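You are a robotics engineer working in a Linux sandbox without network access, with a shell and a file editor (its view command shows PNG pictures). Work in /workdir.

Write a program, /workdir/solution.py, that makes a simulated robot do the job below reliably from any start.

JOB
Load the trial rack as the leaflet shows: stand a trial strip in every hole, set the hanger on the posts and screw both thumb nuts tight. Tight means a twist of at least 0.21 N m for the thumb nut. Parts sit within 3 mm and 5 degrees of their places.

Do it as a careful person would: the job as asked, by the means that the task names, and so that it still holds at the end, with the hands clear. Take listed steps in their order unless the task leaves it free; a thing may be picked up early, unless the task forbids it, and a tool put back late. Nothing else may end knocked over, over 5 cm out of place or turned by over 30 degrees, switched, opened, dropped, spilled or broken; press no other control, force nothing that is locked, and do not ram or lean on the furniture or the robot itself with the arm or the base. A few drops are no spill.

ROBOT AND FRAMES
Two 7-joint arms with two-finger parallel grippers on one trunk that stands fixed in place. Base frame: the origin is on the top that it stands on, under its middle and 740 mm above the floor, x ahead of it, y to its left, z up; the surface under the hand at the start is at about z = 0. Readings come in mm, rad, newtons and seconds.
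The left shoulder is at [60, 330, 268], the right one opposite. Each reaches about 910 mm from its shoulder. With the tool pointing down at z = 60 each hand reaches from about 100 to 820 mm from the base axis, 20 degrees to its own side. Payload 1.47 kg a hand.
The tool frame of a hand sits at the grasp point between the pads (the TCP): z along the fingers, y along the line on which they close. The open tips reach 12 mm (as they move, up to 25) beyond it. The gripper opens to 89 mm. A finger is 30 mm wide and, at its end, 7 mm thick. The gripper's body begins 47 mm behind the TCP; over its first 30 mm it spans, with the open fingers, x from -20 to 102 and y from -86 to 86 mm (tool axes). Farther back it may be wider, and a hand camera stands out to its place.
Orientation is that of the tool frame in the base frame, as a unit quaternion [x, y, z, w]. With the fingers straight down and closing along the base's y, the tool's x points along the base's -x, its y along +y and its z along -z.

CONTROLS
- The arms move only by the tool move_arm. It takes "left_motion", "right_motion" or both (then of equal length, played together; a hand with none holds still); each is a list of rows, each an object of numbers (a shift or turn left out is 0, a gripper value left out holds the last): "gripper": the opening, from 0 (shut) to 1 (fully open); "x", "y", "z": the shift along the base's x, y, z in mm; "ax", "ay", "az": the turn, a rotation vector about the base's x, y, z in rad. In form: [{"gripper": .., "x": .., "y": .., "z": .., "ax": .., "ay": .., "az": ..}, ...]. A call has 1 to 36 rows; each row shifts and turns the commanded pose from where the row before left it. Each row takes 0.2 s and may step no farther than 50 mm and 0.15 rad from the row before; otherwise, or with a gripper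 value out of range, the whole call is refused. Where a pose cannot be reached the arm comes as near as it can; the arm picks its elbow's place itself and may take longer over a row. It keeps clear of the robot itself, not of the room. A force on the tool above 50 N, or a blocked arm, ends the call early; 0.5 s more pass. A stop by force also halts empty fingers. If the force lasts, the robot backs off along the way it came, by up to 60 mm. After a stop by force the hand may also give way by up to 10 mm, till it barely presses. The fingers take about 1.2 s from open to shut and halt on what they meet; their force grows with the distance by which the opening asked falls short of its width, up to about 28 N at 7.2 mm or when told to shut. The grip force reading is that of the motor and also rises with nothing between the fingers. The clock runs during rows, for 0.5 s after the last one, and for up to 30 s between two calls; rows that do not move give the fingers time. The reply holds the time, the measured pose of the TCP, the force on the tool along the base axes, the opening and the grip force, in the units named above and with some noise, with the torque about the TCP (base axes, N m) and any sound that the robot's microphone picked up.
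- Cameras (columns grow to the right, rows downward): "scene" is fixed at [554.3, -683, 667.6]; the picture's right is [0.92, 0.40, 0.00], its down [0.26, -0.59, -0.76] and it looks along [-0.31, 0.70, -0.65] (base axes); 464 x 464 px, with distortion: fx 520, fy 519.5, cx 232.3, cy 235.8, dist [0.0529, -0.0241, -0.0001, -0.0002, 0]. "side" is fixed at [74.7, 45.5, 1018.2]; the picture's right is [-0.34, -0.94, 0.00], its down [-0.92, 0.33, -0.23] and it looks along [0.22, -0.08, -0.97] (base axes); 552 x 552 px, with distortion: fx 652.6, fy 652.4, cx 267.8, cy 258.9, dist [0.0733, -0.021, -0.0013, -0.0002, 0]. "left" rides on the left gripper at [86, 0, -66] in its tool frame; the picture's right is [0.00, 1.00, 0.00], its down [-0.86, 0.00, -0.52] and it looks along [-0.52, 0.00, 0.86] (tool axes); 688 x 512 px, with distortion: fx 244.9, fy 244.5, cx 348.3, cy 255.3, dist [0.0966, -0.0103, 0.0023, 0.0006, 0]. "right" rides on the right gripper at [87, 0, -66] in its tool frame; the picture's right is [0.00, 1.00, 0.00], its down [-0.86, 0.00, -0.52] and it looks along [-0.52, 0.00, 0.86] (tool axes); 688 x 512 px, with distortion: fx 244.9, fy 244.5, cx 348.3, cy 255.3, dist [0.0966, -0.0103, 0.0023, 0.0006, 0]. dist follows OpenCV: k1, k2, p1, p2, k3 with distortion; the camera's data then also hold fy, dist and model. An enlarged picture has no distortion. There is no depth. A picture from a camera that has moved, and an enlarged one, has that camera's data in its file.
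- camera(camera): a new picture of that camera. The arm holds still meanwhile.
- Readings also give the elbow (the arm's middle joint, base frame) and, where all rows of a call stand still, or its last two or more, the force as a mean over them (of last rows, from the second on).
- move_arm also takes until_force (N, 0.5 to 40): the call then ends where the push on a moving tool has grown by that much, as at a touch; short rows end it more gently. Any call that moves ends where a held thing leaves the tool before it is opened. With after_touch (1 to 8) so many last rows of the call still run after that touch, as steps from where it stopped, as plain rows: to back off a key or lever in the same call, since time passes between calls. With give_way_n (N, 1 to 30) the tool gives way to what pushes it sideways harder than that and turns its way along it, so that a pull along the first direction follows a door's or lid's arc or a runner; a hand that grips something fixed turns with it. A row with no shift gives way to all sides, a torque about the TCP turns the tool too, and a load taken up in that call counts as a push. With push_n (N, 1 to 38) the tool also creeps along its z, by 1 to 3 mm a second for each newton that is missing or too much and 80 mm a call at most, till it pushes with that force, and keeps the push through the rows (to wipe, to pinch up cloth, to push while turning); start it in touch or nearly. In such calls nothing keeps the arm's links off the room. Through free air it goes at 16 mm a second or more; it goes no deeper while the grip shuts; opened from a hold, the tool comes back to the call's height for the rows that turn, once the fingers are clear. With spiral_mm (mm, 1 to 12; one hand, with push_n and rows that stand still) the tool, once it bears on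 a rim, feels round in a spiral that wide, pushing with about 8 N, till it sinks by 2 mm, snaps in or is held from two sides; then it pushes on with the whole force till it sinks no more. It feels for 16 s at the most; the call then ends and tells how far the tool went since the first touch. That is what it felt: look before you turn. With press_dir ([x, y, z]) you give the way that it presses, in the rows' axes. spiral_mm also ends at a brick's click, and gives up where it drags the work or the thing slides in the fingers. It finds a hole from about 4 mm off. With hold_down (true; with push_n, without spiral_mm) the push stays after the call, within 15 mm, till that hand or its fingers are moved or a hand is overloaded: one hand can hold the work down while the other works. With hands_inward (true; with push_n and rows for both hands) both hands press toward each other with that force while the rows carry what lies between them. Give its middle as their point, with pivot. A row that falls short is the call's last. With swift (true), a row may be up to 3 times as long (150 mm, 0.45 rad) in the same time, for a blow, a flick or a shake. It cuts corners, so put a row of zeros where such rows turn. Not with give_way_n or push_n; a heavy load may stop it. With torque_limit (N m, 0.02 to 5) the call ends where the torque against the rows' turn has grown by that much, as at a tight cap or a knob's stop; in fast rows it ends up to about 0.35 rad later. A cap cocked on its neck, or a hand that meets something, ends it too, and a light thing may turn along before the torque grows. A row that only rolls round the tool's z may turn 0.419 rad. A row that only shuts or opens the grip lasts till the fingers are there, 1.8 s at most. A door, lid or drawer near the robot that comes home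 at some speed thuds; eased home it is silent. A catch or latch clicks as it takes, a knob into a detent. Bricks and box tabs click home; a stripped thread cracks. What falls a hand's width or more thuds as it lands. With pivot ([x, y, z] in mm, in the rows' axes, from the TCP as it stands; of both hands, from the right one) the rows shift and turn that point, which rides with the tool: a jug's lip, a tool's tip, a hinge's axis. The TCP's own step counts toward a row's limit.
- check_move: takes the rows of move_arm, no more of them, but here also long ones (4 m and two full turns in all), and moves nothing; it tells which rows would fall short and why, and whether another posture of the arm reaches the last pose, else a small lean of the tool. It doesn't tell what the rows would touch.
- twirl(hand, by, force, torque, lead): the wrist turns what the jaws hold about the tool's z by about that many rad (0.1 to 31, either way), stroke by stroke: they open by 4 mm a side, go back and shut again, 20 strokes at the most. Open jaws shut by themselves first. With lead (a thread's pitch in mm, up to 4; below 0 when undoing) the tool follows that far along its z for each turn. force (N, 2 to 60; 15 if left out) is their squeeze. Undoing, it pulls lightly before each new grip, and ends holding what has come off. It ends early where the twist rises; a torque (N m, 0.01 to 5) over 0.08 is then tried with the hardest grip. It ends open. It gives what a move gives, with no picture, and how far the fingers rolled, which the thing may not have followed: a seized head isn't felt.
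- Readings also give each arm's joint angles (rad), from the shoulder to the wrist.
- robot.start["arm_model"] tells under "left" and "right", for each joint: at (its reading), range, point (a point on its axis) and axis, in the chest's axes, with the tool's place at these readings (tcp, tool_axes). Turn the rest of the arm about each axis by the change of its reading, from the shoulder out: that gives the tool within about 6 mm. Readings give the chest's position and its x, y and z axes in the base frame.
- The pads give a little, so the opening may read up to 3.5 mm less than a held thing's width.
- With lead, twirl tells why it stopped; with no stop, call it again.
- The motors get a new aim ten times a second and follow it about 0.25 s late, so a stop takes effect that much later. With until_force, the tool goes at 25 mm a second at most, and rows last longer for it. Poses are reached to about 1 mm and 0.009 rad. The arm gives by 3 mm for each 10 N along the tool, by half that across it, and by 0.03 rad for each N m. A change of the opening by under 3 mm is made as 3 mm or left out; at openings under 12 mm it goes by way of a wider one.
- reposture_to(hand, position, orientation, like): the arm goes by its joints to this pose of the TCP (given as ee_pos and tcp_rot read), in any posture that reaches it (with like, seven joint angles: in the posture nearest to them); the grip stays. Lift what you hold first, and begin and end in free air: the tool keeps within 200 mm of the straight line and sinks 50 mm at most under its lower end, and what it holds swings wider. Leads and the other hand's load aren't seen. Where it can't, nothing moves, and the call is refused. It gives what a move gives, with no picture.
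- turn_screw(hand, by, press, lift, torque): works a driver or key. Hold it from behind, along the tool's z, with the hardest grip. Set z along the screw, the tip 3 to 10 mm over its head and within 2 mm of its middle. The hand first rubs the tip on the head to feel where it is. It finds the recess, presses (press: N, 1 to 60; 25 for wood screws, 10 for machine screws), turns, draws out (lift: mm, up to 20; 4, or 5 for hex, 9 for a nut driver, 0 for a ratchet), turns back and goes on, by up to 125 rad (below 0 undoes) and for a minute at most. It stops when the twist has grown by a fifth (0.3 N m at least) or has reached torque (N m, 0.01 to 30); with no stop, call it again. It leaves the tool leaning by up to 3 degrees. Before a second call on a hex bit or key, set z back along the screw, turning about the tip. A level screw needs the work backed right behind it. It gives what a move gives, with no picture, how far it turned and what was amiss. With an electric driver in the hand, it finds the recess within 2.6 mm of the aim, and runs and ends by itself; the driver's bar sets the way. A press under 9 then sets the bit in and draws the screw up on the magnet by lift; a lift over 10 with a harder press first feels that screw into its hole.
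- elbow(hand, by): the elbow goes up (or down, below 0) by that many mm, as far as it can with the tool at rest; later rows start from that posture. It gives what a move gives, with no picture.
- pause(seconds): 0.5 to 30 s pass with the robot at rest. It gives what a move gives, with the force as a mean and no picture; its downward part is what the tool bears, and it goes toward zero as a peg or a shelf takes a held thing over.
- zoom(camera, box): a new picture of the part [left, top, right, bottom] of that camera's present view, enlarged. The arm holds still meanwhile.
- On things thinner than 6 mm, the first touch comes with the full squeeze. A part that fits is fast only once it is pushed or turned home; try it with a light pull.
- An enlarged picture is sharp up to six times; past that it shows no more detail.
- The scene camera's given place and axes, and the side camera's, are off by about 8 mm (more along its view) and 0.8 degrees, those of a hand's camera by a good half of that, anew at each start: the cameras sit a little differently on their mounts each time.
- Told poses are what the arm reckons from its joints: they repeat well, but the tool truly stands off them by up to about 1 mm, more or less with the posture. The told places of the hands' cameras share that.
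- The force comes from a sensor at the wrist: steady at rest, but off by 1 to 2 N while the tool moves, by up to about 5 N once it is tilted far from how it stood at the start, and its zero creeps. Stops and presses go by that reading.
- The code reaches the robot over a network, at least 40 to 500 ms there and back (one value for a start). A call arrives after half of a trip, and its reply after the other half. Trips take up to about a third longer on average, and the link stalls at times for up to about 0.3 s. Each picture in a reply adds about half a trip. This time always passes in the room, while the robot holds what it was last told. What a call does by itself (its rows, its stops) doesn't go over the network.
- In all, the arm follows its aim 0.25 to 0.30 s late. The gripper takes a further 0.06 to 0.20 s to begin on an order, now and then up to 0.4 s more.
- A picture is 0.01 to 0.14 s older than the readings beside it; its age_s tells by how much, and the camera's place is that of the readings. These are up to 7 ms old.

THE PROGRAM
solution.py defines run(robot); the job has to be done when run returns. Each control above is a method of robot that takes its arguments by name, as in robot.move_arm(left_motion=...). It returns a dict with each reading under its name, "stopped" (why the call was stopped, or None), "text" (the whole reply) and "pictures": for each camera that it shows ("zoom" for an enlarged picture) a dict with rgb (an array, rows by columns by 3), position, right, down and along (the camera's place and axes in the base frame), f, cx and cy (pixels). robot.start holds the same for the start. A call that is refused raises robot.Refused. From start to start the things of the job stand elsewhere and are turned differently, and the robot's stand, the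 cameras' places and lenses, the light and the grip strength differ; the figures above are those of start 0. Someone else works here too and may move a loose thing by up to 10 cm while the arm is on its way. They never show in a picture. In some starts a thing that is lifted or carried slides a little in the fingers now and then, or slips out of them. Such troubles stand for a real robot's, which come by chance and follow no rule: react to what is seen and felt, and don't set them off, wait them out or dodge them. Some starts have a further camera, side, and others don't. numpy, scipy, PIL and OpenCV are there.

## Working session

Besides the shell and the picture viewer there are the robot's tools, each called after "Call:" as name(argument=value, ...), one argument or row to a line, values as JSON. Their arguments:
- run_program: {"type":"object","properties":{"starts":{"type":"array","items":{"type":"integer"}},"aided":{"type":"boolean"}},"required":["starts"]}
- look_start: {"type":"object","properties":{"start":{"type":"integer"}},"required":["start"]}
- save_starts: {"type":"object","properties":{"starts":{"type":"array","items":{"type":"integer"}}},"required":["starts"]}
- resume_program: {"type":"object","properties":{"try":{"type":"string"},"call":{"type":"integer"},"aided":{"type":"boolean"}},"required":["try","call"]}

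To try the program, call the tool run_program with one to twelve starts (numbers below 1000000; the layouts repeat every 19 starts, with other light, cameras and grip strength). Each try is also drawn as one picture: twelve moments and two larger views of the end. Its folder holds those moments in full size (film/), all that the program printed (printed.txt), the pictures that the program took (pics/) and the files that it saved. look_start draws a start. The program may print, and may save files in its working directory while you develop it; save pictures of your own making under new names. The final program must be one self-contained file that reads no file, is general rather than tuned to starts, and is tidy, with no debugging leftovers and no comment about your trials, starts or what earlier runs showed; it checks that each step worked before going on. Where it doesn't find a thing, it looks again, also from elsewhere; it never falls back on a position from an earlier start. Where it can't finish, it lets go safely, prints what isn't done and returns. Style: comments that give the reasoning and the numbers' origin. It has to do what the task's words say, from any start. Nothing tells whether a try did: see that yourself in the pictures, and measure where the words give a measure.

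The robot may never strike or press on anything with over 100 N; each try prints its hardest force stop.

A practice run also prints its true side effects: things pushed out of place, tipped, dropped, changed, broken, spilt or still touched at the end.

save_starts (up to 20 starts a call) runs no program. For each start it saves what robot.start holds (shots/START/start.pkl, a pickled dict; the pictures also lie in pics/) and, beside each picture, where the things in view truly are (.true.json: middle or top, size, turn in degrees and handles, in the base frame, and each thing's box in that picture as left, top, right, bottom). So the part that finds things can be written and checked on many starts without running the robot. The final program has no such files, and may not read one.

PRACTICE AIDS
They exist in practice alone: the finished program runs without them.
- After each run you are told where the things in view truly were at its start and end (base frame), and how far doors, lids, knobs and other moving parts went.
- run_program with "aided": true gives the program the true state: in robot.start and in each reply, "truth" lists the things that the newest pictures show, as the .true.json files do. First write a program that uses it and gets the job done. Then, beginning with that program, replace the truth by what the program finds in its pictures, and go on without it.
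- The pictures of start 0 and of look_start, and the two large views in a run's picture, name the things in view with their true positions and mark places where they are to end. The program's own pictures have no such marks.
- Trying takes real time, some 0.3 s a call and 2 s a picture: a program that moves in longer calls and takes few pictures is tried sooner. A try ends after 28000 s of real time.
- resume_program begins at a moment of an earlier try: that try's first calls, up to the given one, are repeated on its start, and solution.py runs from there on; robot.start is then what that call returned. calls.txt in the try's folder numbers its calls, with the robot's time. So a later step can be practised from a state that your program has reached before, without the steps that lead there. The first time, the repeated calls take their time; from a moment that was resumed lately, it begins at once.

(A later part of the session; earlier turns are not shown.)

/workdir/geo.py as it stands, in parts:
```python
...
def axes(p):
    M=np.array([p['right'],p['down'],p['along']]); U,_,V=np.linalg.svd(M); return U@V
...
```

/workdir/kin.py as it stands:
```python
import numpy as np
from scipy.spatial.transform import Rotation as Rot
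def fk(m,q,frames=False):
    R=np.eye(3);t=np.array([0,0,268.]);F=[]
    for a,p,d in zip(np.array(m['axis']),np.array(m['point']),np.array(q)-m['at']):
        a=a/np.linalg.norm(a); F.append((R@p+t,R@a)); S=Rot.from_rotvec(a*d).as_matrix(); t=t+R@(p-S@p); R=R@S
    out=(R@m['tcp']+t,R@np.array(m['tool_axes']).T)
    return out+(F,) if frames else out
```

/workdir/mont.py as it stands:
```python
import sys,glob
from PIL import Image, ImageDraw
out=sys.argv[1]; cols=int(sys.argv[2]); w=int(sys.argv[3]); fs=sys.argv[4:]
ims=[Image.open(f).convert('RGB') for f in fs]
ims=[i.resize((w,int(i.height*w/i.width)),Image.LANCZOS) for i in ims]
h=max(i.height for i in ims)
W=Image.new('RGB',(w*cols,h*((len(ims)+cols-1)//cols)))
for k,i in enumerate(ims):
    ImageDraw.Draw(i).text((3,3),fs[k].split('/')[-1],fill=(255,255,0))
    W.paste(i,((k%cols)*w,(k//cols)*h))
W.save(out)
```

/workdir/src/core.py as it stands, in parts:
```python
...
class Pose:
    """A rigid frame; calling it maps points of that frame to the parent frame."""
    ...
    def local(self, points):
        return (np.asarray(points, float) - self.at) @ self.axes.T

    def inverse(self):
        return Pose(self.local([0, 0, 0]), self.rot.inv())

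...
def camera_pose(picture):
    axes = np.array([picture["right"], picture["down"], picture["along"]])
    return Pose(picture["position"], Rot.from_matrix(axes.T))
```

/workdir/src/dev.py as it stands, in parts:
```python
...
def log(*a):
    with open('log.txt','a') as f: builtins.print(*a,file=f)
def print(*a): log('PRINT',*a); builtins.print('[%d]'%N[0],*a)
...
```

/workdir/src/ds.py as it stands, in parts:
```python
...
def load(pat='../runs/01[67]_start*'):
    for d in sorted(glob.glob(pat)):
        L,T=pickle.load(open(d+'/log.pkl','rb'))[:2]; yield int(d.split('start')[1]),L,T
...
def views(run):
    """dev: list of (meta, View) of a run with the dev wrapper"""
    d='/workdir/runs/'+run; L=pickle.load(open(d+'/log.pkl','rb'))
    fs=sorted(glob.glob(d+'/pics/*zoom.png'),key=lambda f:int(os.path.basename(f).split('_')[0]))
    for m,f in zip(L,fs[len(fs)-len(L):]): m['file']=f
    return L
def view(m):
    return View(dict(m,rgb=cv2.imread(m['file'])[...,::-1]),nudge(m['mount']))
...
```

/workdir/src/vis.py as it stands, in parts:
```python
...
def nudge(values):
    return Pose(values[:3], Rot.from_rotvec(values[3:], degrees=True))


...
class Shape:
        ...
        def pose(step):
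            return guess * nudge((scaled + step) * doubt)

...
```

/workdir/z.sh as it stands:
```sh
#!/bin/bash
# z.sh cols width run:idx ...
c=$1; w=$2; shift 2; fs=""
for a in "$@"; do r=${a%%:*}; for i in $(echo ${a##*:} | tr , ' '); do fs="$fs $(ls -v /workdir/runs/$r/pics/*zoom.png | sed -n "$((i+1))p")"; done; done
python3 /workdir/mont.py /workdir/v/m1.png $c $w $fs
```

```bash
cd /workdir; ./z.sh 2 688 021_start29:0,1; python3 - <<'E'
import pickle,numpy as np
from kin import fk
np.set_printoptions(precision=2,suppress=True,linewidth=200)
out,M=pickle.load(open('runs/021_start29/post.pkl','rb'))
print(M['left']['range'])
for n,tag,p,q,e in out:
    if tag.startswith('no'): print(n,tag); continue
    if tag[-1] in '1' or (n=='right' and tag[-1] in '24') : continue
    t,R,F=fk(M[n],q,True)
    print(n[0],tag,p[:3].round(),np.array(q).round(1),'el',np.round(e),'j5',F[4][0].round(),'j6',F[5][0].round())
E
```

```text
[[-3.05433, 3.05433], [-2.02458, 2.05949], [-3.05433, 3.05433], [-0.05236, 3.15905], [-3.05433, 3.05433], [-1.65806, 3.10669], [-3.05433, 3.05433]]
l park [290. 420. 329.] [-0.4 -0.8  0.   2.4  0.   1.5  1.2] el [-103.  266.  509.] j5 [218. 392. 575.] j6 [218. 392. 575.]
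l 0.0 [330. 211. 261.] [-0.2 -0.7  0.5  2.5  0.3  1.3  1.7] el [-92. 281. 519.] j5 [254. 220. 508.] j6 [254. 220. 508.]
l 0.2 [330. 211. 260.] [-0.1 -0.7  0.   2.7  0.7  1.3  1.3] el [-89. 314. 525.] j5 [257. 339. 472.] j6 [257. 339. 472.]
l 0.3 [330. 210. 260.] [-0.1 -0.6 -0.2  2.7  0.8  1.4  1.1] el [-68. 329. 537.] j5 [263. 387. 435.] j6 [263. 387. 435.]
l 0.4 [329. 210. 260.] [-0.  -0.4 -0.3  2.7  1.   1.5  0.8] el [-22. 344. 554.] j5 [274. 429. 385.] j6 [274. 429. 385.]
l 0.5 [330. 210. 260.] [-0.  -0.2 -0.5  2.7  1.1  1.8  0.6] el [ 54. 354. 565.] j5 [290. 456. 325.] j6 [290. 456. 325.]
l 0.6 [330. 271. 260.] [-0.1 -0.1 -0.6  2.6  1.   1.9  0.5] el [ 84. 361. 563.] j5 [292. 517. 327.] j6 [292. 517. 327.]
l park [290. 420. 330.] [-0.3 -0.8 -0.   2.4 -0.   1.5  1.2] el [-107.  281.  510.] j5 [218. 395. 577.] j6 [218. 395. 577.]
l 1.0 [330. 140. 260.] [-0.1 -0.6  0.6  2.4  0.3  1.3  1.9] el [-67. 295. 535.] j5 [258. 164. 506.] j6 [258. 164. 506.]
l 1.2 [331. 140. 260.] [ 0.1 -0.7  0.1  2.7  0.8  1.2  1.4] el [-86. 332. 527.] j5 [255. 277. 466.] j6 [255. 277. 466.]
l 1.3 [330. 140. 260.] [ 0.1 -0.6 -0.1  2.7  1.   1.2  1.2] el [-73. 346. 534.] j5 [262. 323. 429.] j6 [262. 323. 429.]
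l 1.4 [329. 140. 261.] [ 0.1 -0.5 -0.2  2.8  1.2  1.3  0.9] el [-42. 356. 546.] j5 [268. 360. 382.] j6 [268. 360. 382.]
l 1.5 [330. 140. 260.] [ 0.2 -0.3 -0.4  2.8  1.3  1.6  0.6] el [ 36. 355. 564.] j5 [290. 386. 323.] j6 [290. 386. 323.]
l 1.6 [330. 201. 260.] [ 0.1 -0.2 -0.5  2.7  1.1  1.7  0.6] el [ 49. 357. 564.] j5 [288. 448. 323.] j6 [288. 448. 323.]
l park [291. 420. 331.] [-0.3 -0.8 -0.1  2.4 -0.1  1.5  1.3] el [-110.  291.  509.] j5 [218. 398. 578.] j6 [218. 398. 578.]
l 2.0 [330.  70. 260.] [ 0.  -0.4  0.7  2.3  0.3  1.2  2.1] el [-27. 299. 551.] j5 [264. 108. 508.] j6 [264. 108. 508.]
l 2.2 [330.  70. 258.] [ 0.2 -0.6  0.3  2.6  0.9  1.   1.6] el [-64. 340. 538.] j5 [255. 215. 459.] j6 [255. 215. 459.]
l 2.3 [330.  70. 260.] [ 0.3 -0.6  0.1  2.7  1.2  1.   1.2] el [-59. 356. 539.] j5 [257. 254. 426.] j6 [257. 254. 426.]
l 2.4 [330.  70. 260.] [ 0.3 -0.5 -0.1  2.8  1.4  1.2  0.9] el [-29. 361. 550.] j5 [270. 290. 382.] j6 [270. 290. 382.]
l 2.5 [330.  70. 260.] [ 0.3 -0.3 -0.2  2.8  1.6  1.5  0.6] el [ 35. 351. 564.] j5 [288. 317. 323.] j6 [288. 317. 323.]
l 2.6 [330. 130. 260.] [ 0.2 -0.3 -0.4  2.8  1.4  1.6  0.6] el [ 33. 354. 563.] j5 [287. 377. 323.] j6 [287. 377. 323.]
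l park [291. 420. 330.] [-0.2 -0.8 -0.1  2.4 -0.1  1.5  1.3] el [-111.  292.  509.] j5 [217. 398. 577.] j6 [217. 398. 577.]
l 3.0 [330.  -0. 260.] [ 0.  -0.2  0.8  2.1  0.2  1.2  2.3] el [ 23. 292. 561.] j5 [273.  51. 507.] j6 [273.  51. 507.]
l 3.2 [330.   0. 259.] [ 0.2 -0.5  0.4  2.5  0.9  0.9  1.7] el [-33. 328. 551.] j5 [254. 150. 456.] j6 [254. 150. 456.]
l 3.3 [330.   1. 260.] [ 0.3 -0.5  0.3  2.6  1.4  0.9  1.3] el [-30. 344. 552.] j5 [257. 187. 423.] j6 [257. 187. 423.]
l 3.4 [330.  -1. 260.] [ 0.3 -0.4  0.1  2.7  1.7  1.1  0.9] el [ -5. 345. 558.] j5 [272. 219. 383.] j6 [272. 219. 383.]
l 3.5 [329.  -0. 260.] [ 0.3 -0.2  0.   2.8  1.9  1.4  0.6] el [ 49. 333. 565.] j5 [288. 247. 323.] j6 [288. 247. 323.]
l 3.6 [330.  60. 260.] [ 0.2 -0.3 -0.1  2.8  1.6  1.5  0.6] el [ 34. 341. 564.] j5 [287. 307. 324.] j6 [287. 307. 324.]
l park [291. 420. 330.] [-0.3 -0.8 -0.   2.4 -0.   1.5  1.2] el [-105.  279.  510.] j5 [219. 397. 577.] j6 [219. 397. 577.]
l 4.0 [385. 100. 280.] [-0.1 -0.3  0.6  2.2  0.2  1.3  1.8] el [  7. 294. 559.] j5 [317. 132. 527.] j6 [317. 132. 527.]
l 4.2 [385. 100. 280.] [-0.  -0.3  0.3  2.3  0.8  1.3  1.3] el [ 11. 314. 561.] j5 [348. 241. 493.] j6 [348. 241. 493.]
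l 4.3 [386.  99. 280.] [-0.  -0.3  0.2  2.4  1.   1.4  1. ] el [ 36. 321. 565.] j5 [368. 287. 456.] j6 [368. 287. 456.]
l 4.4 [386. 100. 280.] [-0.1 -0.1  0.1  2.4  1.2  1.6  0.8] el [ 74. 327. 565.] j5 [387. 325. 405.] j6 [387. 325. 405.]
l 4.5 [384.  99. 280.] [-0.1  0.1  0.   2.4  1.3  1.8  0.7] el [128. 334. 558.] j5 [403. 349. 340.] j6 [403. 349. 340.]
l 4.6 [401. 158. 280.] [-0.2  0.1 -0.1  2.3  1.2  1.9  0.6] el [147. 347. 552.] j5 [421. 408. 341.] j6 [421. 408. 341.]
l park [290. 420. 331.] [-0.4 -0.8  0.   2.4  0.   1.5  1.2] el [-99. 260. 509.] j5 [218. 392. 578.] j6 [218. 392. 578.]
l 5.0 [387.  19. 280.] [-0.2 -0.1  0.9  2.   0.1  1.3  1.9] el [ 58. 287. 563.] j5 [327.  64. 527.] j6 [327.  64. 527.]
l 5.2 [386.  19. 280.] [-0.2 -0.2  0.6  2.2  0.8  1.2  1.3] el [ 45. 298. 564.] j5 [362. 166. 490.] j6 [362. 166. 490.]
l 5.3 [387.  19. 280.] [-0.2 -0.1  0.5  2.2  1.1  1.3  1.1] el [ 67. 306. 565.] j5 [386. 210. 454.] j6 [386. 210. 454.]
l 5.4 [387.  19. 280.] [-0.2 -0.   0.4  2.3  1.3  1.5  0.9] el [104. 316. 562.] j5 [408. 245. 402.] j6 [408. 245. 402.]
l 5.5 [386.  18. 280.] [-0.2  0.1  0.4  2.3  1.4  1.6  0.7] el [153. 329. 551.] j5 [425. 267. 338.] j6 [425. 267. 338.]
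l 5.6 [407.  75. 280.] [-0.3  0.2  0.3  2.3  1.3  1.7  0.7] el [164. 343. 547.] j5 [446. 324. 339.] j6 [446. 324. 339.]
l park [290. 420. 331.] [-0.6 -0.8  0.2  2.4  0.1  1.6  1.1] el [-80. 221. 507.] j5 [224. 382. 578.] j6 [224. 382. 578.]
l 6.0 [330. 211. 260.] [-0.4 -0.8  0.6  2.5  0.4  1.4  1.5] el [-96. 231. 501.] j5 [254. 209. 507.] j6 [254. 209. 507.]
l 6.2 [330. 210. 260.] [-0.3 -0.7  0.2  2.6  0.8  1.4  1.2] el [-84. 269. 521.] j5 [259. 333. 475.] j6 [259. 333. 475.]
l 6.3 [330. 210. 261.] [-0.3 -0.6  0.1  2.7  0.9  1.5  1. ] el [-56. 285. 538.] j5 [266. 384. 441.] j6 [266. 384. 441.]
l 6.4 [330. 210. 259.] [-0.3 -0.4 -0.1  2.7  1.   1.6  0.8] el [ -7. 312. 558.] j5 [277. 429. 387.] j6 [277. 429. 387.]
l 6.5 [330. 210. 260.] [-0.3 -0.2 -0.2  2.7  1.1  1.8  0.5] el [ 63. 341. 565.] j5 [290. 457. 324.] j6 [290. 457. 324.]
l 6.6 [329. 270. 261.] [-0.4 -0.  -0.3  2.6  1.   1.9  0.5] el [ 88. 357. 563.] j5 [292. 517. 327.] j6 [292. 517. 327.]
l park [291. 420. 331.] [-0.5 -0.8  0.1  2.4  0.1  1.5  1.1] el [-87. 234. 508.] j5 [222. 384. 577.] j6 [222. 384. 577.]
r park [ 290. -420.  330.] [-0.5 -0.8  0.1  2.4  0.1  1.5  1.1] el [ -89. -236.  508.] j5 [ 221. -386.  577.] j6 [ 221. -386.  577.]
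r 0.0 [ 330. -211.  260.] [-0.3 -0.8  0.6  2.5  0.4  1.4  1.6] el [ -94. -252.  510.] j5 [ 255. -214.  507.] j6 [ 255. -214.  507.]
r 0.3 [ 329. -210.  260.] [-0.2 -0.6 -0.   2.7  0.9  1.4  1. ] el [ -61. -305.  539.] j5 [ 265. -387.  437.] j6 [ 265. -387.  437.]
r 0.5 [ 330. -210.  260.] [-0.2 -0.2 -0.3  2.7  1.1  1.8  0.5] el [  62. -347.  565.] j5 [ 292. -458.  323.] j6 [ 292. -458.  323.]
r 0.6 [ 330. -270.  260.] [-0.3 -0.1 -0.4  2.6  1.   1.9  0.5] el [  85. -358.  563.] j5 [ 292. -516.  328.] j6 [ 292. -516.  328.]
r park [ 290. -420.  330.] [-0.5 -0.8  0.1  2.4  0.   1.5  1.1] el [ -94. -250.  510.] j5 [ 222. -389.  578.] j6 [ 222. -389.  578.]
r 1.0 [ 330. -140.  260.] [-0.2 -0.7  0.7  2.4  0.4  1.3  1.8] el [ -78. -267.  524.] j5 [ 255. -157.  506.] j6 [ 255. -157.  506.]
r 1.3 [ 330. -140.  260.] [-0.  -0.6  0.1  2.7  1.1  1.3  1.1] el [ -75. -320.  533.] j5 [ 261. -321.  431.] j6 [ 261. -321.  431.]
r 1.5 [ 330. -140.  260.] [-0.  -0.3 -0.2  2.8  1.3  1.7  0.6] el [  36. -342.  564.] j5 [ 287. -387.  323.] j6 [ 287. -387.  323.]
r 1.6 [ 330. -200.  261.] [-0.1 -0.2 -0.4  2.7  1.2  1.8  0.6] el [  53. -347.  565.] j5 [ 289. -447.  325.] j6 [ 289. -447.  325.]
r park [ 290. -420.  331.] [-0.4 -0.8  0.   2.4  0.   1.5  1.2] el [ -98. -264.  511.] j5 [ 222. -391.  577.] j6 [ 222. -391.  577.]
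r 2.0 [330. -70. 260.] [-0.2 -0.5  0.8  2.3  0.4  1.3  2. ] el [ -43. -277.  542.] j5 [ 261. -103.  507.] j6 [ 261. -103.  507.]
r 2.3 [330. -70. 260.] [ 0.1 -0.6  0.2  2.7  1.2  1.1  1.2] el [ -65. -333.  538.] j5 [ 258. -255.  426.] j6 [ 258. -255.  426.]
r 2.5 [329. -70. 260.] [ 0.1 -0.3 -0.1  2.8  1.6  1.5  0.6] el [  33. -338.  564.] j5 [ 288. -317.  324.] j6 [ 288. -317.  324.]
r 2.6 [ 330. -130.  260.] [ 0.  -0.3 -0.2  2.8  1.4  1.6  0.6] el [  33. -342.  564.] j5 [ 286. -377.  323.] j6 [ 286. -377.  323.]
r park [ 291. -420.  330.] [-0.4 -0.8 -0.   2.4  0.   1.5  1.2] el [-102. -267.  510.] j5 [ 219. -393.  576.] j6 [ 219. -393.  576.]
r 3.0 [331.   1. 261.] [-0.2 -0.3  1.   2.1  0.3  1.2  2.2] el [   7. -273.  555.] j5 [271. -46. 507.] j6 [271. -46. 507.]
r 3.3 [330.   0. 260.] [ 0.2 -0.5  0.4  2.6  1.4  1.   1.2] el [ -40. -325.  548.] j5 [ 257. -185.  424.] j6 [ 257. -185.  424.]
r 3.5 [330.  -1. 260.] [ 0.2 -0.2  0.2  2.8  1.9  1.4  0.6] el [  46. -323.  565.] j5 [ 289. -248.  323.] j6 [ 289. -248.  323.]
r 3.6 [330. -59. 260.] [ 0.1 -0.3  0.   2.8  1.7  1.5  0.6] el [  35. -329.  565.] j5 [ 289. -306.  323.] j6 [ 289. -306.  323.]
r park [ 291. -421.  330.] [-0.4 -0.8  0.   2.4  0.   1.5  1.2] el [ -95. -253.  510.] j5 [ 221. -392.  576.] j6 [ 221. -392.  576.]
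r 4.0 [ 386. -100.  281.] [-0.2 -0.4  0.7  2.2  0.3  1.3  1.7] el [  -1. -278.  555.] j5 [ 316. -128.  528.] j6 [ 316. -128.  528.]
r 4.3 [ 385. -100.  280.] [-0.2 -0.3  0.3  2.4  1.   1.4  1. ] el [  34. -311.  564.] j5 [ 368. -285.  457.] j6 [ 368. -285.  457.]
r 4.5 [385. -99. 280.] [-0.2  0.1  0.2  2.4  1.3  1.8  0.7] el [ 130. -337.  557.] j5 [ 405. -349.  340.] j6 [ 405. -349.  340.]
r 4.6 [ 400. -156.  280.] [-0.3  0.1  0.1  2.3  1.2  1.9  0.6] el [ 147. -351.  552.] j5 [ 421. -407.  340.] j6 [ 421. -407.  340.]
r park [ 290. -420.  331.] [-0.5 -0.8  0.1  2.4  0.1  1.5  1.1] el [ -88. -234.  508.] j5 [ 221. -386.  577.] j6 [ 221. -386.  577.]
r 5.0 [386. -18. 280.] [-0.4 -0.2  1.1  2.   0.2  1.3  1.8] el [  44. -271.  559.] j5 [324. -61. 527.] j6 [324. -61. 527.]
r 5.3 [386. -18. 280.] [-0.3 -0.2  0.6  2.2  1.1  1.3  1.1] el [  64. -299.  564.] j5 [ 385. -209.  455.] j6 [ 385. -209.  455.]
r 5.5 [386. -19. 280.] [-0.4  0.2  0.5  2.3  1.4  1.6  0.7] el [ 152. -335.  551.] j5 [ 424. -268.  339.] j6 [ 424. -268.  339.]
r 5.6 [407. -75. 279.] [-0.4  0.2  0.5  2.3  1.3  1.7  0.7] el [ 164. -351.  546.] j5 [ 445. -324.  338.] j6 [ 445. -324.  338.]
r park [ 290. -420.  330.] [-0.8 -0.8  0.2  2.4  0.2  1.6  1. ] el [ -63. -194.  503.] j5 [ 229. -375.  577.] j6 [ 229. -375.  577.]
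r 6.0 [ 331. -210.  261.] [-0.5 -0.9  0.7  2.5  0.5  1.4  1.4] el [ -95. -195.  484.] j5 [ 255. -200.  508.] j6 [ 255. -200.  508.]
r 6.3 [ 330. -210.  260.] [-0.5 -0.6  0.2  2.7  1.   1.6  1. ] el [ -47. -265.  538.] j5 [ 269. -384.  441.] j6 [ 269. -384.  441.]
r 6.5 [ 330. -210.  259.] [-0.5 -0.2 -0.   2.7  1.1  1.8  0.5] el [  66. -336.  566.] j5 [ 290. -457.  323.] j6 [ 290. -457.  323.]
r 6.6 [ 330. -270.  260.] [-0.5 -0.  -0.1  2.6  1.   1.9  0.5] el [  90. -356.  563.] j5 [ 294. -517.  327.] j6 [ 294. -517.  327.]
r park [ 291. -420.  330.] [-0.7 -0.8  0.2  2.4  0.1  1.6  1. ] el [ -73. -208.  505.] j5 [ 225. -380.  576.] j6 [ 225. -380.  576.]
```

View /workdir/v/m1.png

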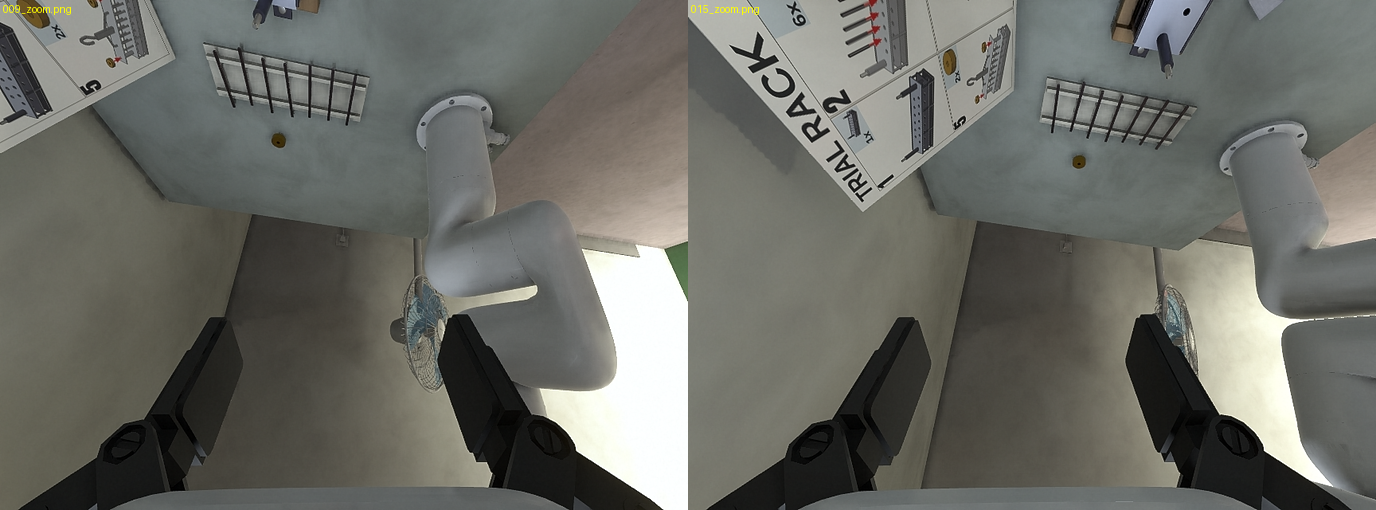

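```bash
cd /workdir/src; cat > c3.py <<'E'
from ds import *
L=views('021_start29'); V=[view(m) for m in L]
def tri(px):
    A=np.zeros((3,3));b=np.zeros(3)
    for v,p in zip(V,px):
        d=v.pose.rot.apply(np.linalg.solve(v.lens,[*p,1])); d/=np.linalg.norm(d); M=np.eye(3)-np.outer(d,d); A+=M; b+=M@v.pose.at
    return np.linalg.solve(A,b)
print('cage low',tri([(420,275),(482,285)]),'mid',tri([(424,333),(491,336)]),'table corner',tri([(167,200),(247,213)]))
E
python3 c3.py; cd ..; for s in 38 51 54; do echo $s; grep "park<" runs/020_start$s/log.txt | awk '{printf "%s%s ",$3,$NF} END{print ""}' | cut -c1-250; done; awk '/screw_nut/{f=1} f' runs/020_start47/log.txt | grep -B12 -A22 -m1 "stopped on its way" | grep -v "trial strip" | grep -v "rest<" | cut -c1-200
```

```text
cage low [-99.85 882.12  74.33] mid [-105.09  872.69  268.92] table corner [749.35 758.05   1.89]
38
L1.204 R1.314 L1.199 R1.44 L1.487 R1.445 L1.464 R0.34 L1.449 R0.628 L1.456 R0.665 L1.457 R0.644 L1.456 R0.628 L1.422 R0.761 L1.419 R0.808 L1.426 R0.873 L1.419 R0.902 L1.417 R0.897 L1.421 R0.89 L1.414 
51
L1.103 R1.236 L1.105 R1.251 L1.466 R1.299 L1.604 R1.337 L1.651 R1.37 L1.717 R1.381 L1.763 R1.909 L1.838 R1.852 
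54
L1.072 R1.049 L1.065 R1.005 L1.414 R1.056 L1.522 R1.073 L1.635 R1.11 L1.73 R1.915 L1.796 R1.883 L1.885 R1.878 L1 L2 L3 L4 L5 L6 
      T rack hanger (355.0, -22.0, 178.0) -91.0 0
      T thumb nut (356.0, 72.0, 122.0) 178.0 0
      fit nut [356.42  71.41 129.08] yaw 0.0 d [ 0.95 -1.01  0.08  0.    0.    0.  ] share 0.81
686 1155 R move<travel<park<pick_up<screw_nut [ 290.3 -419.6  329.1] -90.2 [-0.1 -0.1] F 0.7 0.1 -0.3 Tz 0.02 op 37.2 q7 0.438 
687 check left ok
688 1159 L move<travel<pick_up<screw_nut [597.3 233.8 197.9] -0.1 [ 0. -0.] F -0.4 -0.4 2.0 Tz -0.01 op 44.0 q7 0.127 
690 ZOOM 97 left look<find_near<pick_up<screw_nut
      fit nut [600.45 232.53  15.75] yaw 0.0 d [ 0.45 -0.47  1.75  0.    0.    0.  ] share 0.96
691 1162 L move<pick_up<screw_nut [599.7 232.   97.6] -0.5 [0.1 0.3] F 0.2 -0.4 1.9 Tz -0.02 op 44.0 q7 0.08 STOP stopped in row 3 (left hand): the force on the tool passed its limit a stops so far: 1
PRINT Trying again: the left arm was stopped on its way.
692 1167 L move<travel<nut_sits [ 354.7 -113.6  218.5] 0.5 [-0.1  0.3] F -0.3 -0.7 1.3 Tz -0.02 op 44.0 q7 1.002  stops so far: 1, the hardest at 50 N
694 ZOOM 98 left look<nut_sits
      fit nut [ 362.06 -116.54  128.69] yaw 0.0 d [ 6.49 -2.45 -0.31  0.    0.    0.  ] share 0.29
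695 check left ok
696 1173 L move<travel<pick_up<screw_nut [601.1 231.8 199.2] -0.2 [ 0.1 -0.2] F -0.1 -0.6 1.8 Tz -0.02 op 44.0 q7 0.119  stops so far: 1, the hardest at 50 N
698 ZOOM 99 left look<find_near<pick_up<screw_nut
      fit nut [600.6  233.07  15.9 ] yaw -0.0 d [ 0.15 -0.47  0.16  0.    0.   -0.  ] share 1.00
699 1176 L move<pick_up<screw_nut [601.7 232.8  83.7] -0.2 [-0.3  0.1] F -0.2 -0.7 1.4 Tz 0.0 op 44.0 q7 0.075  stops so far: 1, the hardest at 50 N
701 ZOOM 100 left look<pick_up<screw_nut
      fit nut [599.84 232.63  14.15] yaw -0.0 d [-0.77 -0.44 -1.75  0.    0.    0.  ] share 1.00
702 1178 L move<pick_up<screw_nut [599.3 232.8  76.4] 0.3 [0.1 0. ] F -0.6 -0.2 2.0 Tz -0.03 op 44.0 q7 0.089  stops so far: 1, the hardest at 50 N
703 1180 L feel<pick_up<screw_nut [599.9 232.8  61.6] 0.2 [-0.1 -0.1] F -0.5 -0.6 1.0 Tz -0.01 op 44.0 q7 0.079 STOP stopped in row 5 (left hand): the force on the tool changed by as much stops so far
PRINT Trying again: the hand met something above the nut.
704 1185 L move<travel<nut_sits [ 355.3 -114.1  218.7] -0.2 [0.1 0.3] F -0.2 -0.3 1.2 Tz 0.0 op 44.0 q7 0.998  stops so far: 1, the hardest at 50 N
706 ZOOM 101 left look<nut_sits
      fit nut [ 362.21 -116.94  128.54] yaw 0.0 d [ 6.63 -2.85 -0.46  0.    0.    0.  ] share 0.29
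707 check left ok
708 1190 L move<travel<pick_up<screw_nut [601.4 233.4 199.7] -30.0 [ 0.2 -0.4] F -0.5 -0.4 1.7 Tz -0.02 op 44.0 q7 -0.384  stops so far: 1, the hardest at 50 N
```

```bash
cd /workdir; grep -B14 -A14 -m1 "squarely" runs/020_start55/log.txt | grep -v "rest<" | cut -c1-170; grep -B12 -A8 -m1 "above the nut" runs/020_start55/log.txt | grep -v "rest<" | cut -c1-170;  awk '/above the nut/{f=1} f' runs/020_start55/log.txt | grep -E "feel|T thumb" | cut -c1-140
```

```text
123 249 L move<travel<park<pick_up<stand_strip [289.8 420.4 330.7] 90.2 [-0.2 -0.1] F 0.5 0.0 0.1 Tz 0.0 op 12.7 q7 1.482  head pan, tilt: [0.0, 1.04]
124 check right ok
125 251 R move<travel<pick_up<stand_strip [ 317.4 -297.5  198.8] -96.2 [0.1 0.1] F 0.0 0.0 0.0 Tz -0.01 op 20.1 q7 0.812  head pan, tilt: [0.0, 1.04]
127 ZOOM 26 right look<find_near<pick_up<stand_strip
      fit strip [ 316.78 -302.85   14.17] yaw 85.5 d [-0.16  0.34  4.17  0.    0.    1.49] share 1.00
128 255 R move<pick_up<stand_strip [ 317.4 -298.1  197.3] -96.2 [0.1 0.1] F 0.1 -0.1 0.0 Tz 0.0 op 20.1 q7 0.81  head pan, tilt: [0.0, 1.04]
130 ZOOM 27 right look<pick_up<stand_strip
      fit strip [ 316.76 -302.63   13.97] yaw 85.5 d [ 0.22  0.04 -0.2   0.    0.   -0.02] share 1.00
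131 258 R move<pick_up<stand_strip [ 317.4 -298.1  197.4] -96.2 [0.1 0.1] F 0.1 -0.1 0.0 Tz 0.0 op 20.1 q7 0.81  head pan, tilt: [0.0, 1.04]
132 259 R feel<pick_up<stand_strip [ 317.4 -298.1  197.4] -96.2 [0.1 0.1] F 0.1 -0.1 0.1 Tz -0.01 op 20.1 q7 0.81  head pan, tilt: [0.0, 1.04]
133 261 R grip<pick_up<stand_strip [ 317.4 -298.1  197.3] -96.2 [0.1 0.1] F 0.1 -0.1 0.0 Tz -0.01 op 0.0 q7 0.81  head pan, tilt: [0.0, 1.04]
134 262 R grip<pick_up<stand_strip [ 317.4 -298.1  197.3] -96.2 [0.1 0.1] F 0.1 -0.1 0.0 Tz -0.01 op 20.1 q7 0.81  head pan, tilt: [0.0, 1.04]
PRINT Trying again: the strip was not gripped squarely.
135 264 R move<travel<strip_stands [ 317.4 -298.1  197.3] -96.2 [0.1 0.1] F 0.1 -0.2 0.0 Tz -0.01 op 20.1 q7 0.81  head pan, tilt: [0.0, 1.04]
137 ZOOM 28 right look<strip_stands
138 check right right hand would fall short: row 2, 3 (row 2: the arm would meet the robot's body; short by 73.0 mm and 0.0 rad; another posture of the arm reaches the la
139 check right right hand would fall short: row 1, 8, 9 (row 1: the arm would meet the robot's body; short by 1.0 mm and 0.436 rad; another posture of the arm reaches th
140 check right ok
141 268 R move<travel<pick_up<stand_strip [ 366.1 -297.1  197.1] -94.3 [-1.7 15. ] F 0.1 0.0 -0.1 Tz -0.02 op 20.1 q7 0.817  head pan, tilt: [0.0, 1.04]
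143 ZOOM 29 right look<find_near<pick_up<stand_strip
      fit strip [ 316.38 -302.88   13.53] yaw 85.4 d [-0.05  0.4  -0.64  0.    0.   -1.55] share 0.86
144 272 R move<pick_up<stand_strip [ 334.6 -301.3   84.5] -94.3 [-1.6 15.1] F 0.0 -0.2 -0.2 Tz -0.01 op 20.1 q7 0.796  head pan, tilt: [0.0, 1.04]
146 ZOOM 30 right look<pick_up<stand_strip
      fit strip [ 316.32 -302.49   14.35] yaw 85.7 d [0.39 0.09 0.82 0.   0.   0.29] share 0.82
719 check right right hand would fall short: row 13 (row 13: joint 1, 2 at its end (1 is at the shoulder); short by 10.0 mm and 0.0 rad; another posture of the arm reache
720 check right ok
721 1346 R move<travel<pick_up<screw_nut [ 147.5 -111.2  164. ] 60.1 [-23.3  26. ] F -0.1 -0.4 0.2 Tz -0.05 op 43.7 q7 -0.817  head pan, tilt: [0.0, 1.04]
723 ZOOM 95 right look<find_near<pick_up<screw_nut
      fit nut [  67.57 -180.1    13.62] yaw 0.0 d [-4.43 -5.1  -0.38  0.    0.    0.  ] share 1.00
724 1349 R move<pick_up<screw_nut [  96.7 -154.9   68.9] 60.2 [-23.3  26.1] F -0.1 -0.6 0.3 Tz -0.06 op 43.7 q7 -0.819  head pan, tilt: [0.0, 1.04]
726 ZOOM 96 right look<pick_up<screw_nut
      fit nut [  67.83 -179.87   13.9 ] yaw -0.0 d [ 0.26  0.23  0.27  0.    0.   -0.  ] share 1.00
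727 1352 R move<pick_up<screw_nut [  94.9 -155.5   65. ] 60.1 [-23.3  26. ] F -0.2 0.0 0.0 Tz -0.03 op 43.7 q7 -0.817  head pan, tilt: [0.0, 1.04]
728 1356 R feel<pick_up<screw_nut [  77.7 -171.5   32.3] 59.6 [-23.1  26.2] F 0.3 -0.2 1.8 Tz -0.01 op 43.7 q7 -0.813 STOP stopped in row 11 (right hand): the force on th
PRINT Trying again: the hand met something above the nut.
729 1360 R move<travel<nut_sits [ 305.  -162.3  219.2] 0.2 [0.3 0.3] F -0.3 0.0 0.5 Tz -0.03 op 43.7 q7 -0.305  head pan, tilt: [0.0, 1.04]
731 ZOOM 97 right look<nut_sits
      fit nut [ 309.77 -163.94  128.33] yaw 0.0 d [ 4.72 -1.07 -0.67  0.    0.    0.  ] share 0.25
732 check right right hand would fall short: row 7, 8 (row 7: joint 1, 2 at its end (1 is at the shoulder); short by 80.0 mm and 0.0 rad; another posture of the arm reach
733 check right right hand would fall short: row 7, 8 (row 7: joint 1, 2 at its end (1 is at the shoulder); short by 81.0 mm and 0.0 rad; another posture of the arm reach
734 check right right hand would fall short: row 8, 9 (row 8: joint 1, 2 at its end (1 is at the shoulder); short by 80.0 mm and 0.0 rad; another posture of the arm reach
735 check right right hand would fall short: row 7, 8 (row 7: joint 1, 2 at its end (1 is at the shoulder); short by 80.0 mm and 0.0 rad; another posture of the arm reach
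773 1390 R feel<pick_up<screw_nut [  76.  -172.    30.8] 30.0 [-23.1  26. ] F 0.5 -0.1 1.5 Tz -0.03 op 43.7 q7 -0.328 STOP stopped in row 10
818 1423 R feel<pick_up<screw_nut [  79.9 -168.4   35.9] 0.1 [-23.5  25.7] F 0.0 -0.7 1.4 Tz -0.01 op 43.1 q7 0.201 STOP stopped in row 9 (r
863 1460 R feel<pick_up<screw_nut [  79.1 -168.4   35.5] 179.6 [-23.2  26.1] F -0.6 -1.0 1.7 Tz -0.03 op 43.7 q7 -2.69 STOP stopped in row 1
909 1497 R feel<pick_up<screw_nut [  79.9 -169.1   36.7] -29.9 [-23.4  25.9] F 0.1 -0.7 1.7 Tz -0.04 op 43.1 q7 0.719 STOP stopped in row 10
955 1536 R feel<pick_up<screw_nut [  75.2 -171.1   31.1] -149.9 [-23.5  26.5] F -0.2 0.4 1.2 Tz -0.04 op 43.7 q7 -3.056 STOP stopped in row 
```

```bash
cd /workdir/src; cat > slides.py <<'E'
from ds import *
import sys
for d in sorted(glob.glob('../runs/%s_start*'%sys.argv[1])):
    run=os.path.basename(d); o=[]
    for m in pickle.load(open(d+'/log.pkl','rb')):
        if m['held'] is None or not m['truth']: continue
        T=nudge(m['tool']); k='hanger' if 'hanger' in m['tag'] else 'nut' if 'nut' in m['tag'] else 'strip'
        c=[t for t in m['truth'] if k in t['name']]
        if not c: continue
        t=min(c,key=lambda t:np.linalg.norm(T.local(t['centre'])-[0,0,30])); p=T.local(t['centre'])
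        exp={'hanger':22,'nut':20,'strip':20 if 'hand_over' in m['tag'] else 52}[k]; et=90 if k=='strip' else 0
        if np.linalg.norm(p-[0,0,exp])>4 or abs(t['tilt']-et)>2: o.append((m['n'],k,m['tag'].split('<')[1],p.round().tolist(),t['tilt']))
    print(run,*o[:8],sep='\n   ')
E
python3 slides.py 020; cd ..; for s in 38 41 47 49 55; do echo $s $(grep -c "sink<seat<stand_strip" runs/020_start$s/log.txt) $(grep -c "move<seat<stand_strip" runs/020_start$s/log.txt); done; grep -h "head pan" runs/020*/log.txt | sed 's/.*head pan/head pan/' | sort | uniq -c; grep -l "head pan" runs/020*/log.txt; python3 - <<'E'
import pickle
for s in range(19):
    d=pickle.load(open(f'/workdir/shots/{s}/start.pkl','rb')); print(s,[k for k in d if 'head' in k],list(d['pictures']),[round(x) for x in d['pictures']['scene']['position']],end=' | ')
E
```

```text
020_start38
020_start39
020_start41
020_start47
020_start49
   (696, 'nut', 'sight', [-0.0, 1.0, 27.0], 0)
   (699, 'nut', 'sight', [-0.0, 1.0, 27.0], 0)
   (702, 'nut', 'sight', [-1.0, 0.0, 26.0], 1)
   (705, 'nut', 'sight', [-0.0, 1.0, 26.0], 0)
   (708, 'nut', 'sight', [-1.0, 0.0, 26.0], 0)
   (711, 'nut', 'sight', [-1.0, 1.0, 27.0], 0)
020_start51
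   (196, 'strip', 'sight', [-1.0, -0.0, 54.0], 93)
020_start54
   (66, 'strip', 'hand_over', [3.0, -0.0, 17.0], 90)
   (113, 'strip', 'hand_over', [4.0, -0.0, 17.0], 89)
   (122, 'strip', 'sight', [-4.0, -0.0, 54.0], 89)
020_start55
38 51 25
41 44 19
47 43 17
49 58 31
55 38 14
    616 head pan, tilt: [0.0, 1.04]
runs/020_start55/log.txt
0 [] ['scene', 'right', 'left', 'side'] [554, -683, 668] | 1 [] ['scene', 'right', 'left', 'side'] [551, -652, 606] | 2 [] ['scene', 'right', 'left', 'side'] [480, 655, 591] | 3 [] ['scene', 'right', 'left', 'side'] [260, 730, 635] | 4 [] ['scene', 'right', 'left', 'side'] [516, 666, 665] | 5 [] ['scene', 'right', 'left', 'side'] [474, -947, 862] | 6 [] ['scene', 'right', 'left', 'side'] [-53, -478, 840] | 7 [] ['scene', 'right', 'left', 'side'] [184, -611, 733] | 8 [] ['scene', 'right', 'left', 'side'] [467, 633, 722] | 9 [] ['scene', 'right', 'left', 'side'] [84, 792, 410] | 10 [] ['scene', 'right', 'left', 'side'] [305, -503, 764] | 11 [] ['scene', 'right', 'left', 'side'] [-205, 376, 795] | 12 [] ['scene', 'right', 'left', 'side'] [261, 676, 710] | 13 [] ['scene', 'right', 'left', 'side'] [553, 307, 814] | 14 [] ['scene', 'right', 'left', 'side'] [281, -620, 636] | 15 [] ['scene', 'right', 'left', 'side'] [296, -728, 664] | 16 [] ['scene', 'right', 'left', 'side'] [432, 582, 597] | 17 [] ['scene', 'right', 'left', 'side'] [-155, 322, 842] | 18 [] ['scene', 'right', 'left', 'side'] [207, -663, 706] | 
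```

View /workdir/runs/020_start55/film.png

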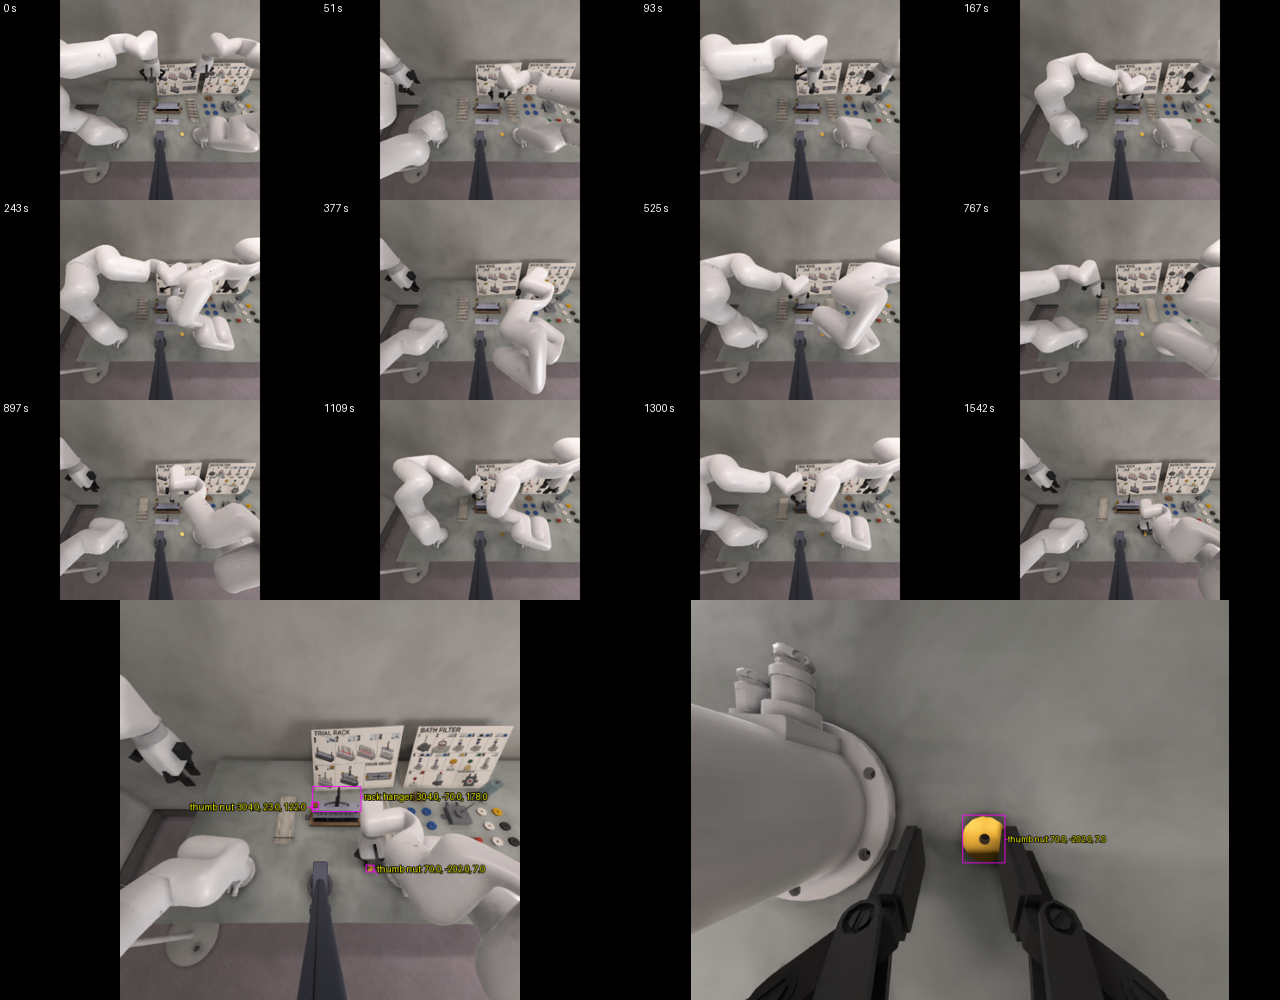

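Call:
save_starts(
  starts=[55,100,101,102,103,104,105,106,107,108,109,110,111,112,113,114,115,116,117,118],
)

```text
shots/55: start.pkl, pics/000_scene.true.json, pics/000_right.true.json, pics/000_left.true.json, pics/000_side.true.json
shots/100: start.pkl, pics/000_scene.true.json, pics/000_right.true.json, pics/000_left.true.json, pics/000_side.true.json
shots/101: start.pkl, pics/000_scene.true.json, pics/000_right.true.json, pics/000_left.true.json, pics/000_side.true.json
shots/102: start.pkl, pics/000_scene.true.json, pics/000_right.true.json, pics/000_left.true.json, pics/000_side.true.json
shots/103: start.pkl, pics/000_scene.true.json, pics/000_right.true.json, pics/000_left.true.json, pics/000_side.true.json
shots/104: start.pkl, pics/000_scene.true.json, pics/000_right.true.json, pics/000_left.true.json, pics/000_side.true.json
shots/105: start.pkl, pics/000_scene.true.json, pics/000_right.true.json, pics/000_left.true.json, pics/000_side.true.json
shots/106: start.pkl, pics/000_scene.true.json, pics/000_right.true.json, pics/000_left.true.json, pics/000_side.true.json
shots/107: start.pkl, pics/000_scene.true.json, pics/000_right.true.json, pics/000_left.true.json, pics/000_side.true.json
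shots/108: start.pkl, pics/000_scene.true.json, pics/000_right.true.json, pics/000_left.true.json, pics/000_side.true.json
shots/109: start.pkl, pics/000_scene.true.json, pics/000_right.true.json, pics/000_left.true.json, pics/000_side.true.json
shots/110: start.pkl, pics/000_scene.true.json, pics/000_right.true.json, pics/000_left.true.json, pics/000_side.true.json
shots/111: start.pkl, pics/000_scene.true.json, pics/000_right.true.json, pics/000_left.true.json, pics/000_side.true.json
shots/112: start.pkl, pics/000_scene.true.json, pics/000_right.true.json, pics/000_left.true.json, pics/000_side.true.json
shots/113: start.pkl, pics/000_scene.true.json, pics/000_right.true.json, pics/000_left.true.json, pics/000_side.true.json
shots/114: start.pkl, pics/000_scene.true.json, pics/000_right.true.json, pics/000_left.true.json, pics/000_side.true.json
shots/115: start.pkl, pics/000_scene.true.json, pics/000_right.true.json, pics/000_left.true.json, pics/000_side.true.json
shots/116: start.pkl, pics/000_scene.true.json, pics/000_right.true.json, pics/000_left.true.json, pics/000_side.true.json
shots/117: start.pkl, pics/000_scene.true.json, pics/000_right.true.json, pics/000_left.true.json, pics/000_side.true.json
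shots/118: start.pkl, pics/000_scene.true.json, pics/000_right.true.json, pics/000_left.true.json, pics/000_side.true.json
```

```bash
cd /workdir/src; cat > c4.py <<'E'
from ds import *
import json
def truth(s):
    T={}
    for f in glob.glob(f'../shots/{s}/pics/*.true.json'):
        for t in json.load(open(f)): T[(t['name'],tuple(t['centre']))]=t
    return T
for s in [0,55]+list(range(100,119)):
    d=pickle.load(open(f'../shots/{s}/start.pkl','rb')); P=d['pictures']
    T=Pose(d['left_ee_pos'],Rot.from_quat(d['left_tcp_rot'])); c=T.inverse()*camera_pose(P['left'])
    same=sorted(k for k in truth(s) if 'strip' not in k[0])==sorted(k for k in truth(s%19) if 'strip' not in k[0])
    print(s,[k for k in d if 'head' in k],{k:np.round(P[k]['position']).astype(int).tolist() for k in P if k not in('left','right')},c.at.round(),c.axes[2],P['left']['rgb'].shape[:2],round(P['left']['f']),np.round(d['arm_model']['left']['point'][0]),np.round(d['left_ee_pos']),same)
E
python3 c4.py; cd ..; python3 mont.py v/m1.png 5 300 $(for s in 55 $(seq 100 118); do ls shots/$s/pics/*.png | grep -v -E "left|right|side" | head -1; done)
```

```text
Traceback (most recent call last):
  File "/workdir/src/c4.py", line 11, in <module>
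    same=sorted(k for k in truth(s) if 'strip' not in k[0])==sorted(k for k in truth(s%19) if 'strip' not in k[0])
                           ~~~~~^^^
  File "/workdir/src/c4.py", line 6, in truth
    for t in json.load(open(f)): T[(t['name'],tuple(t['centre']))]=t
                                    ~^^^^^^^^
TypeError: string indices must be integers, not 'str'
```

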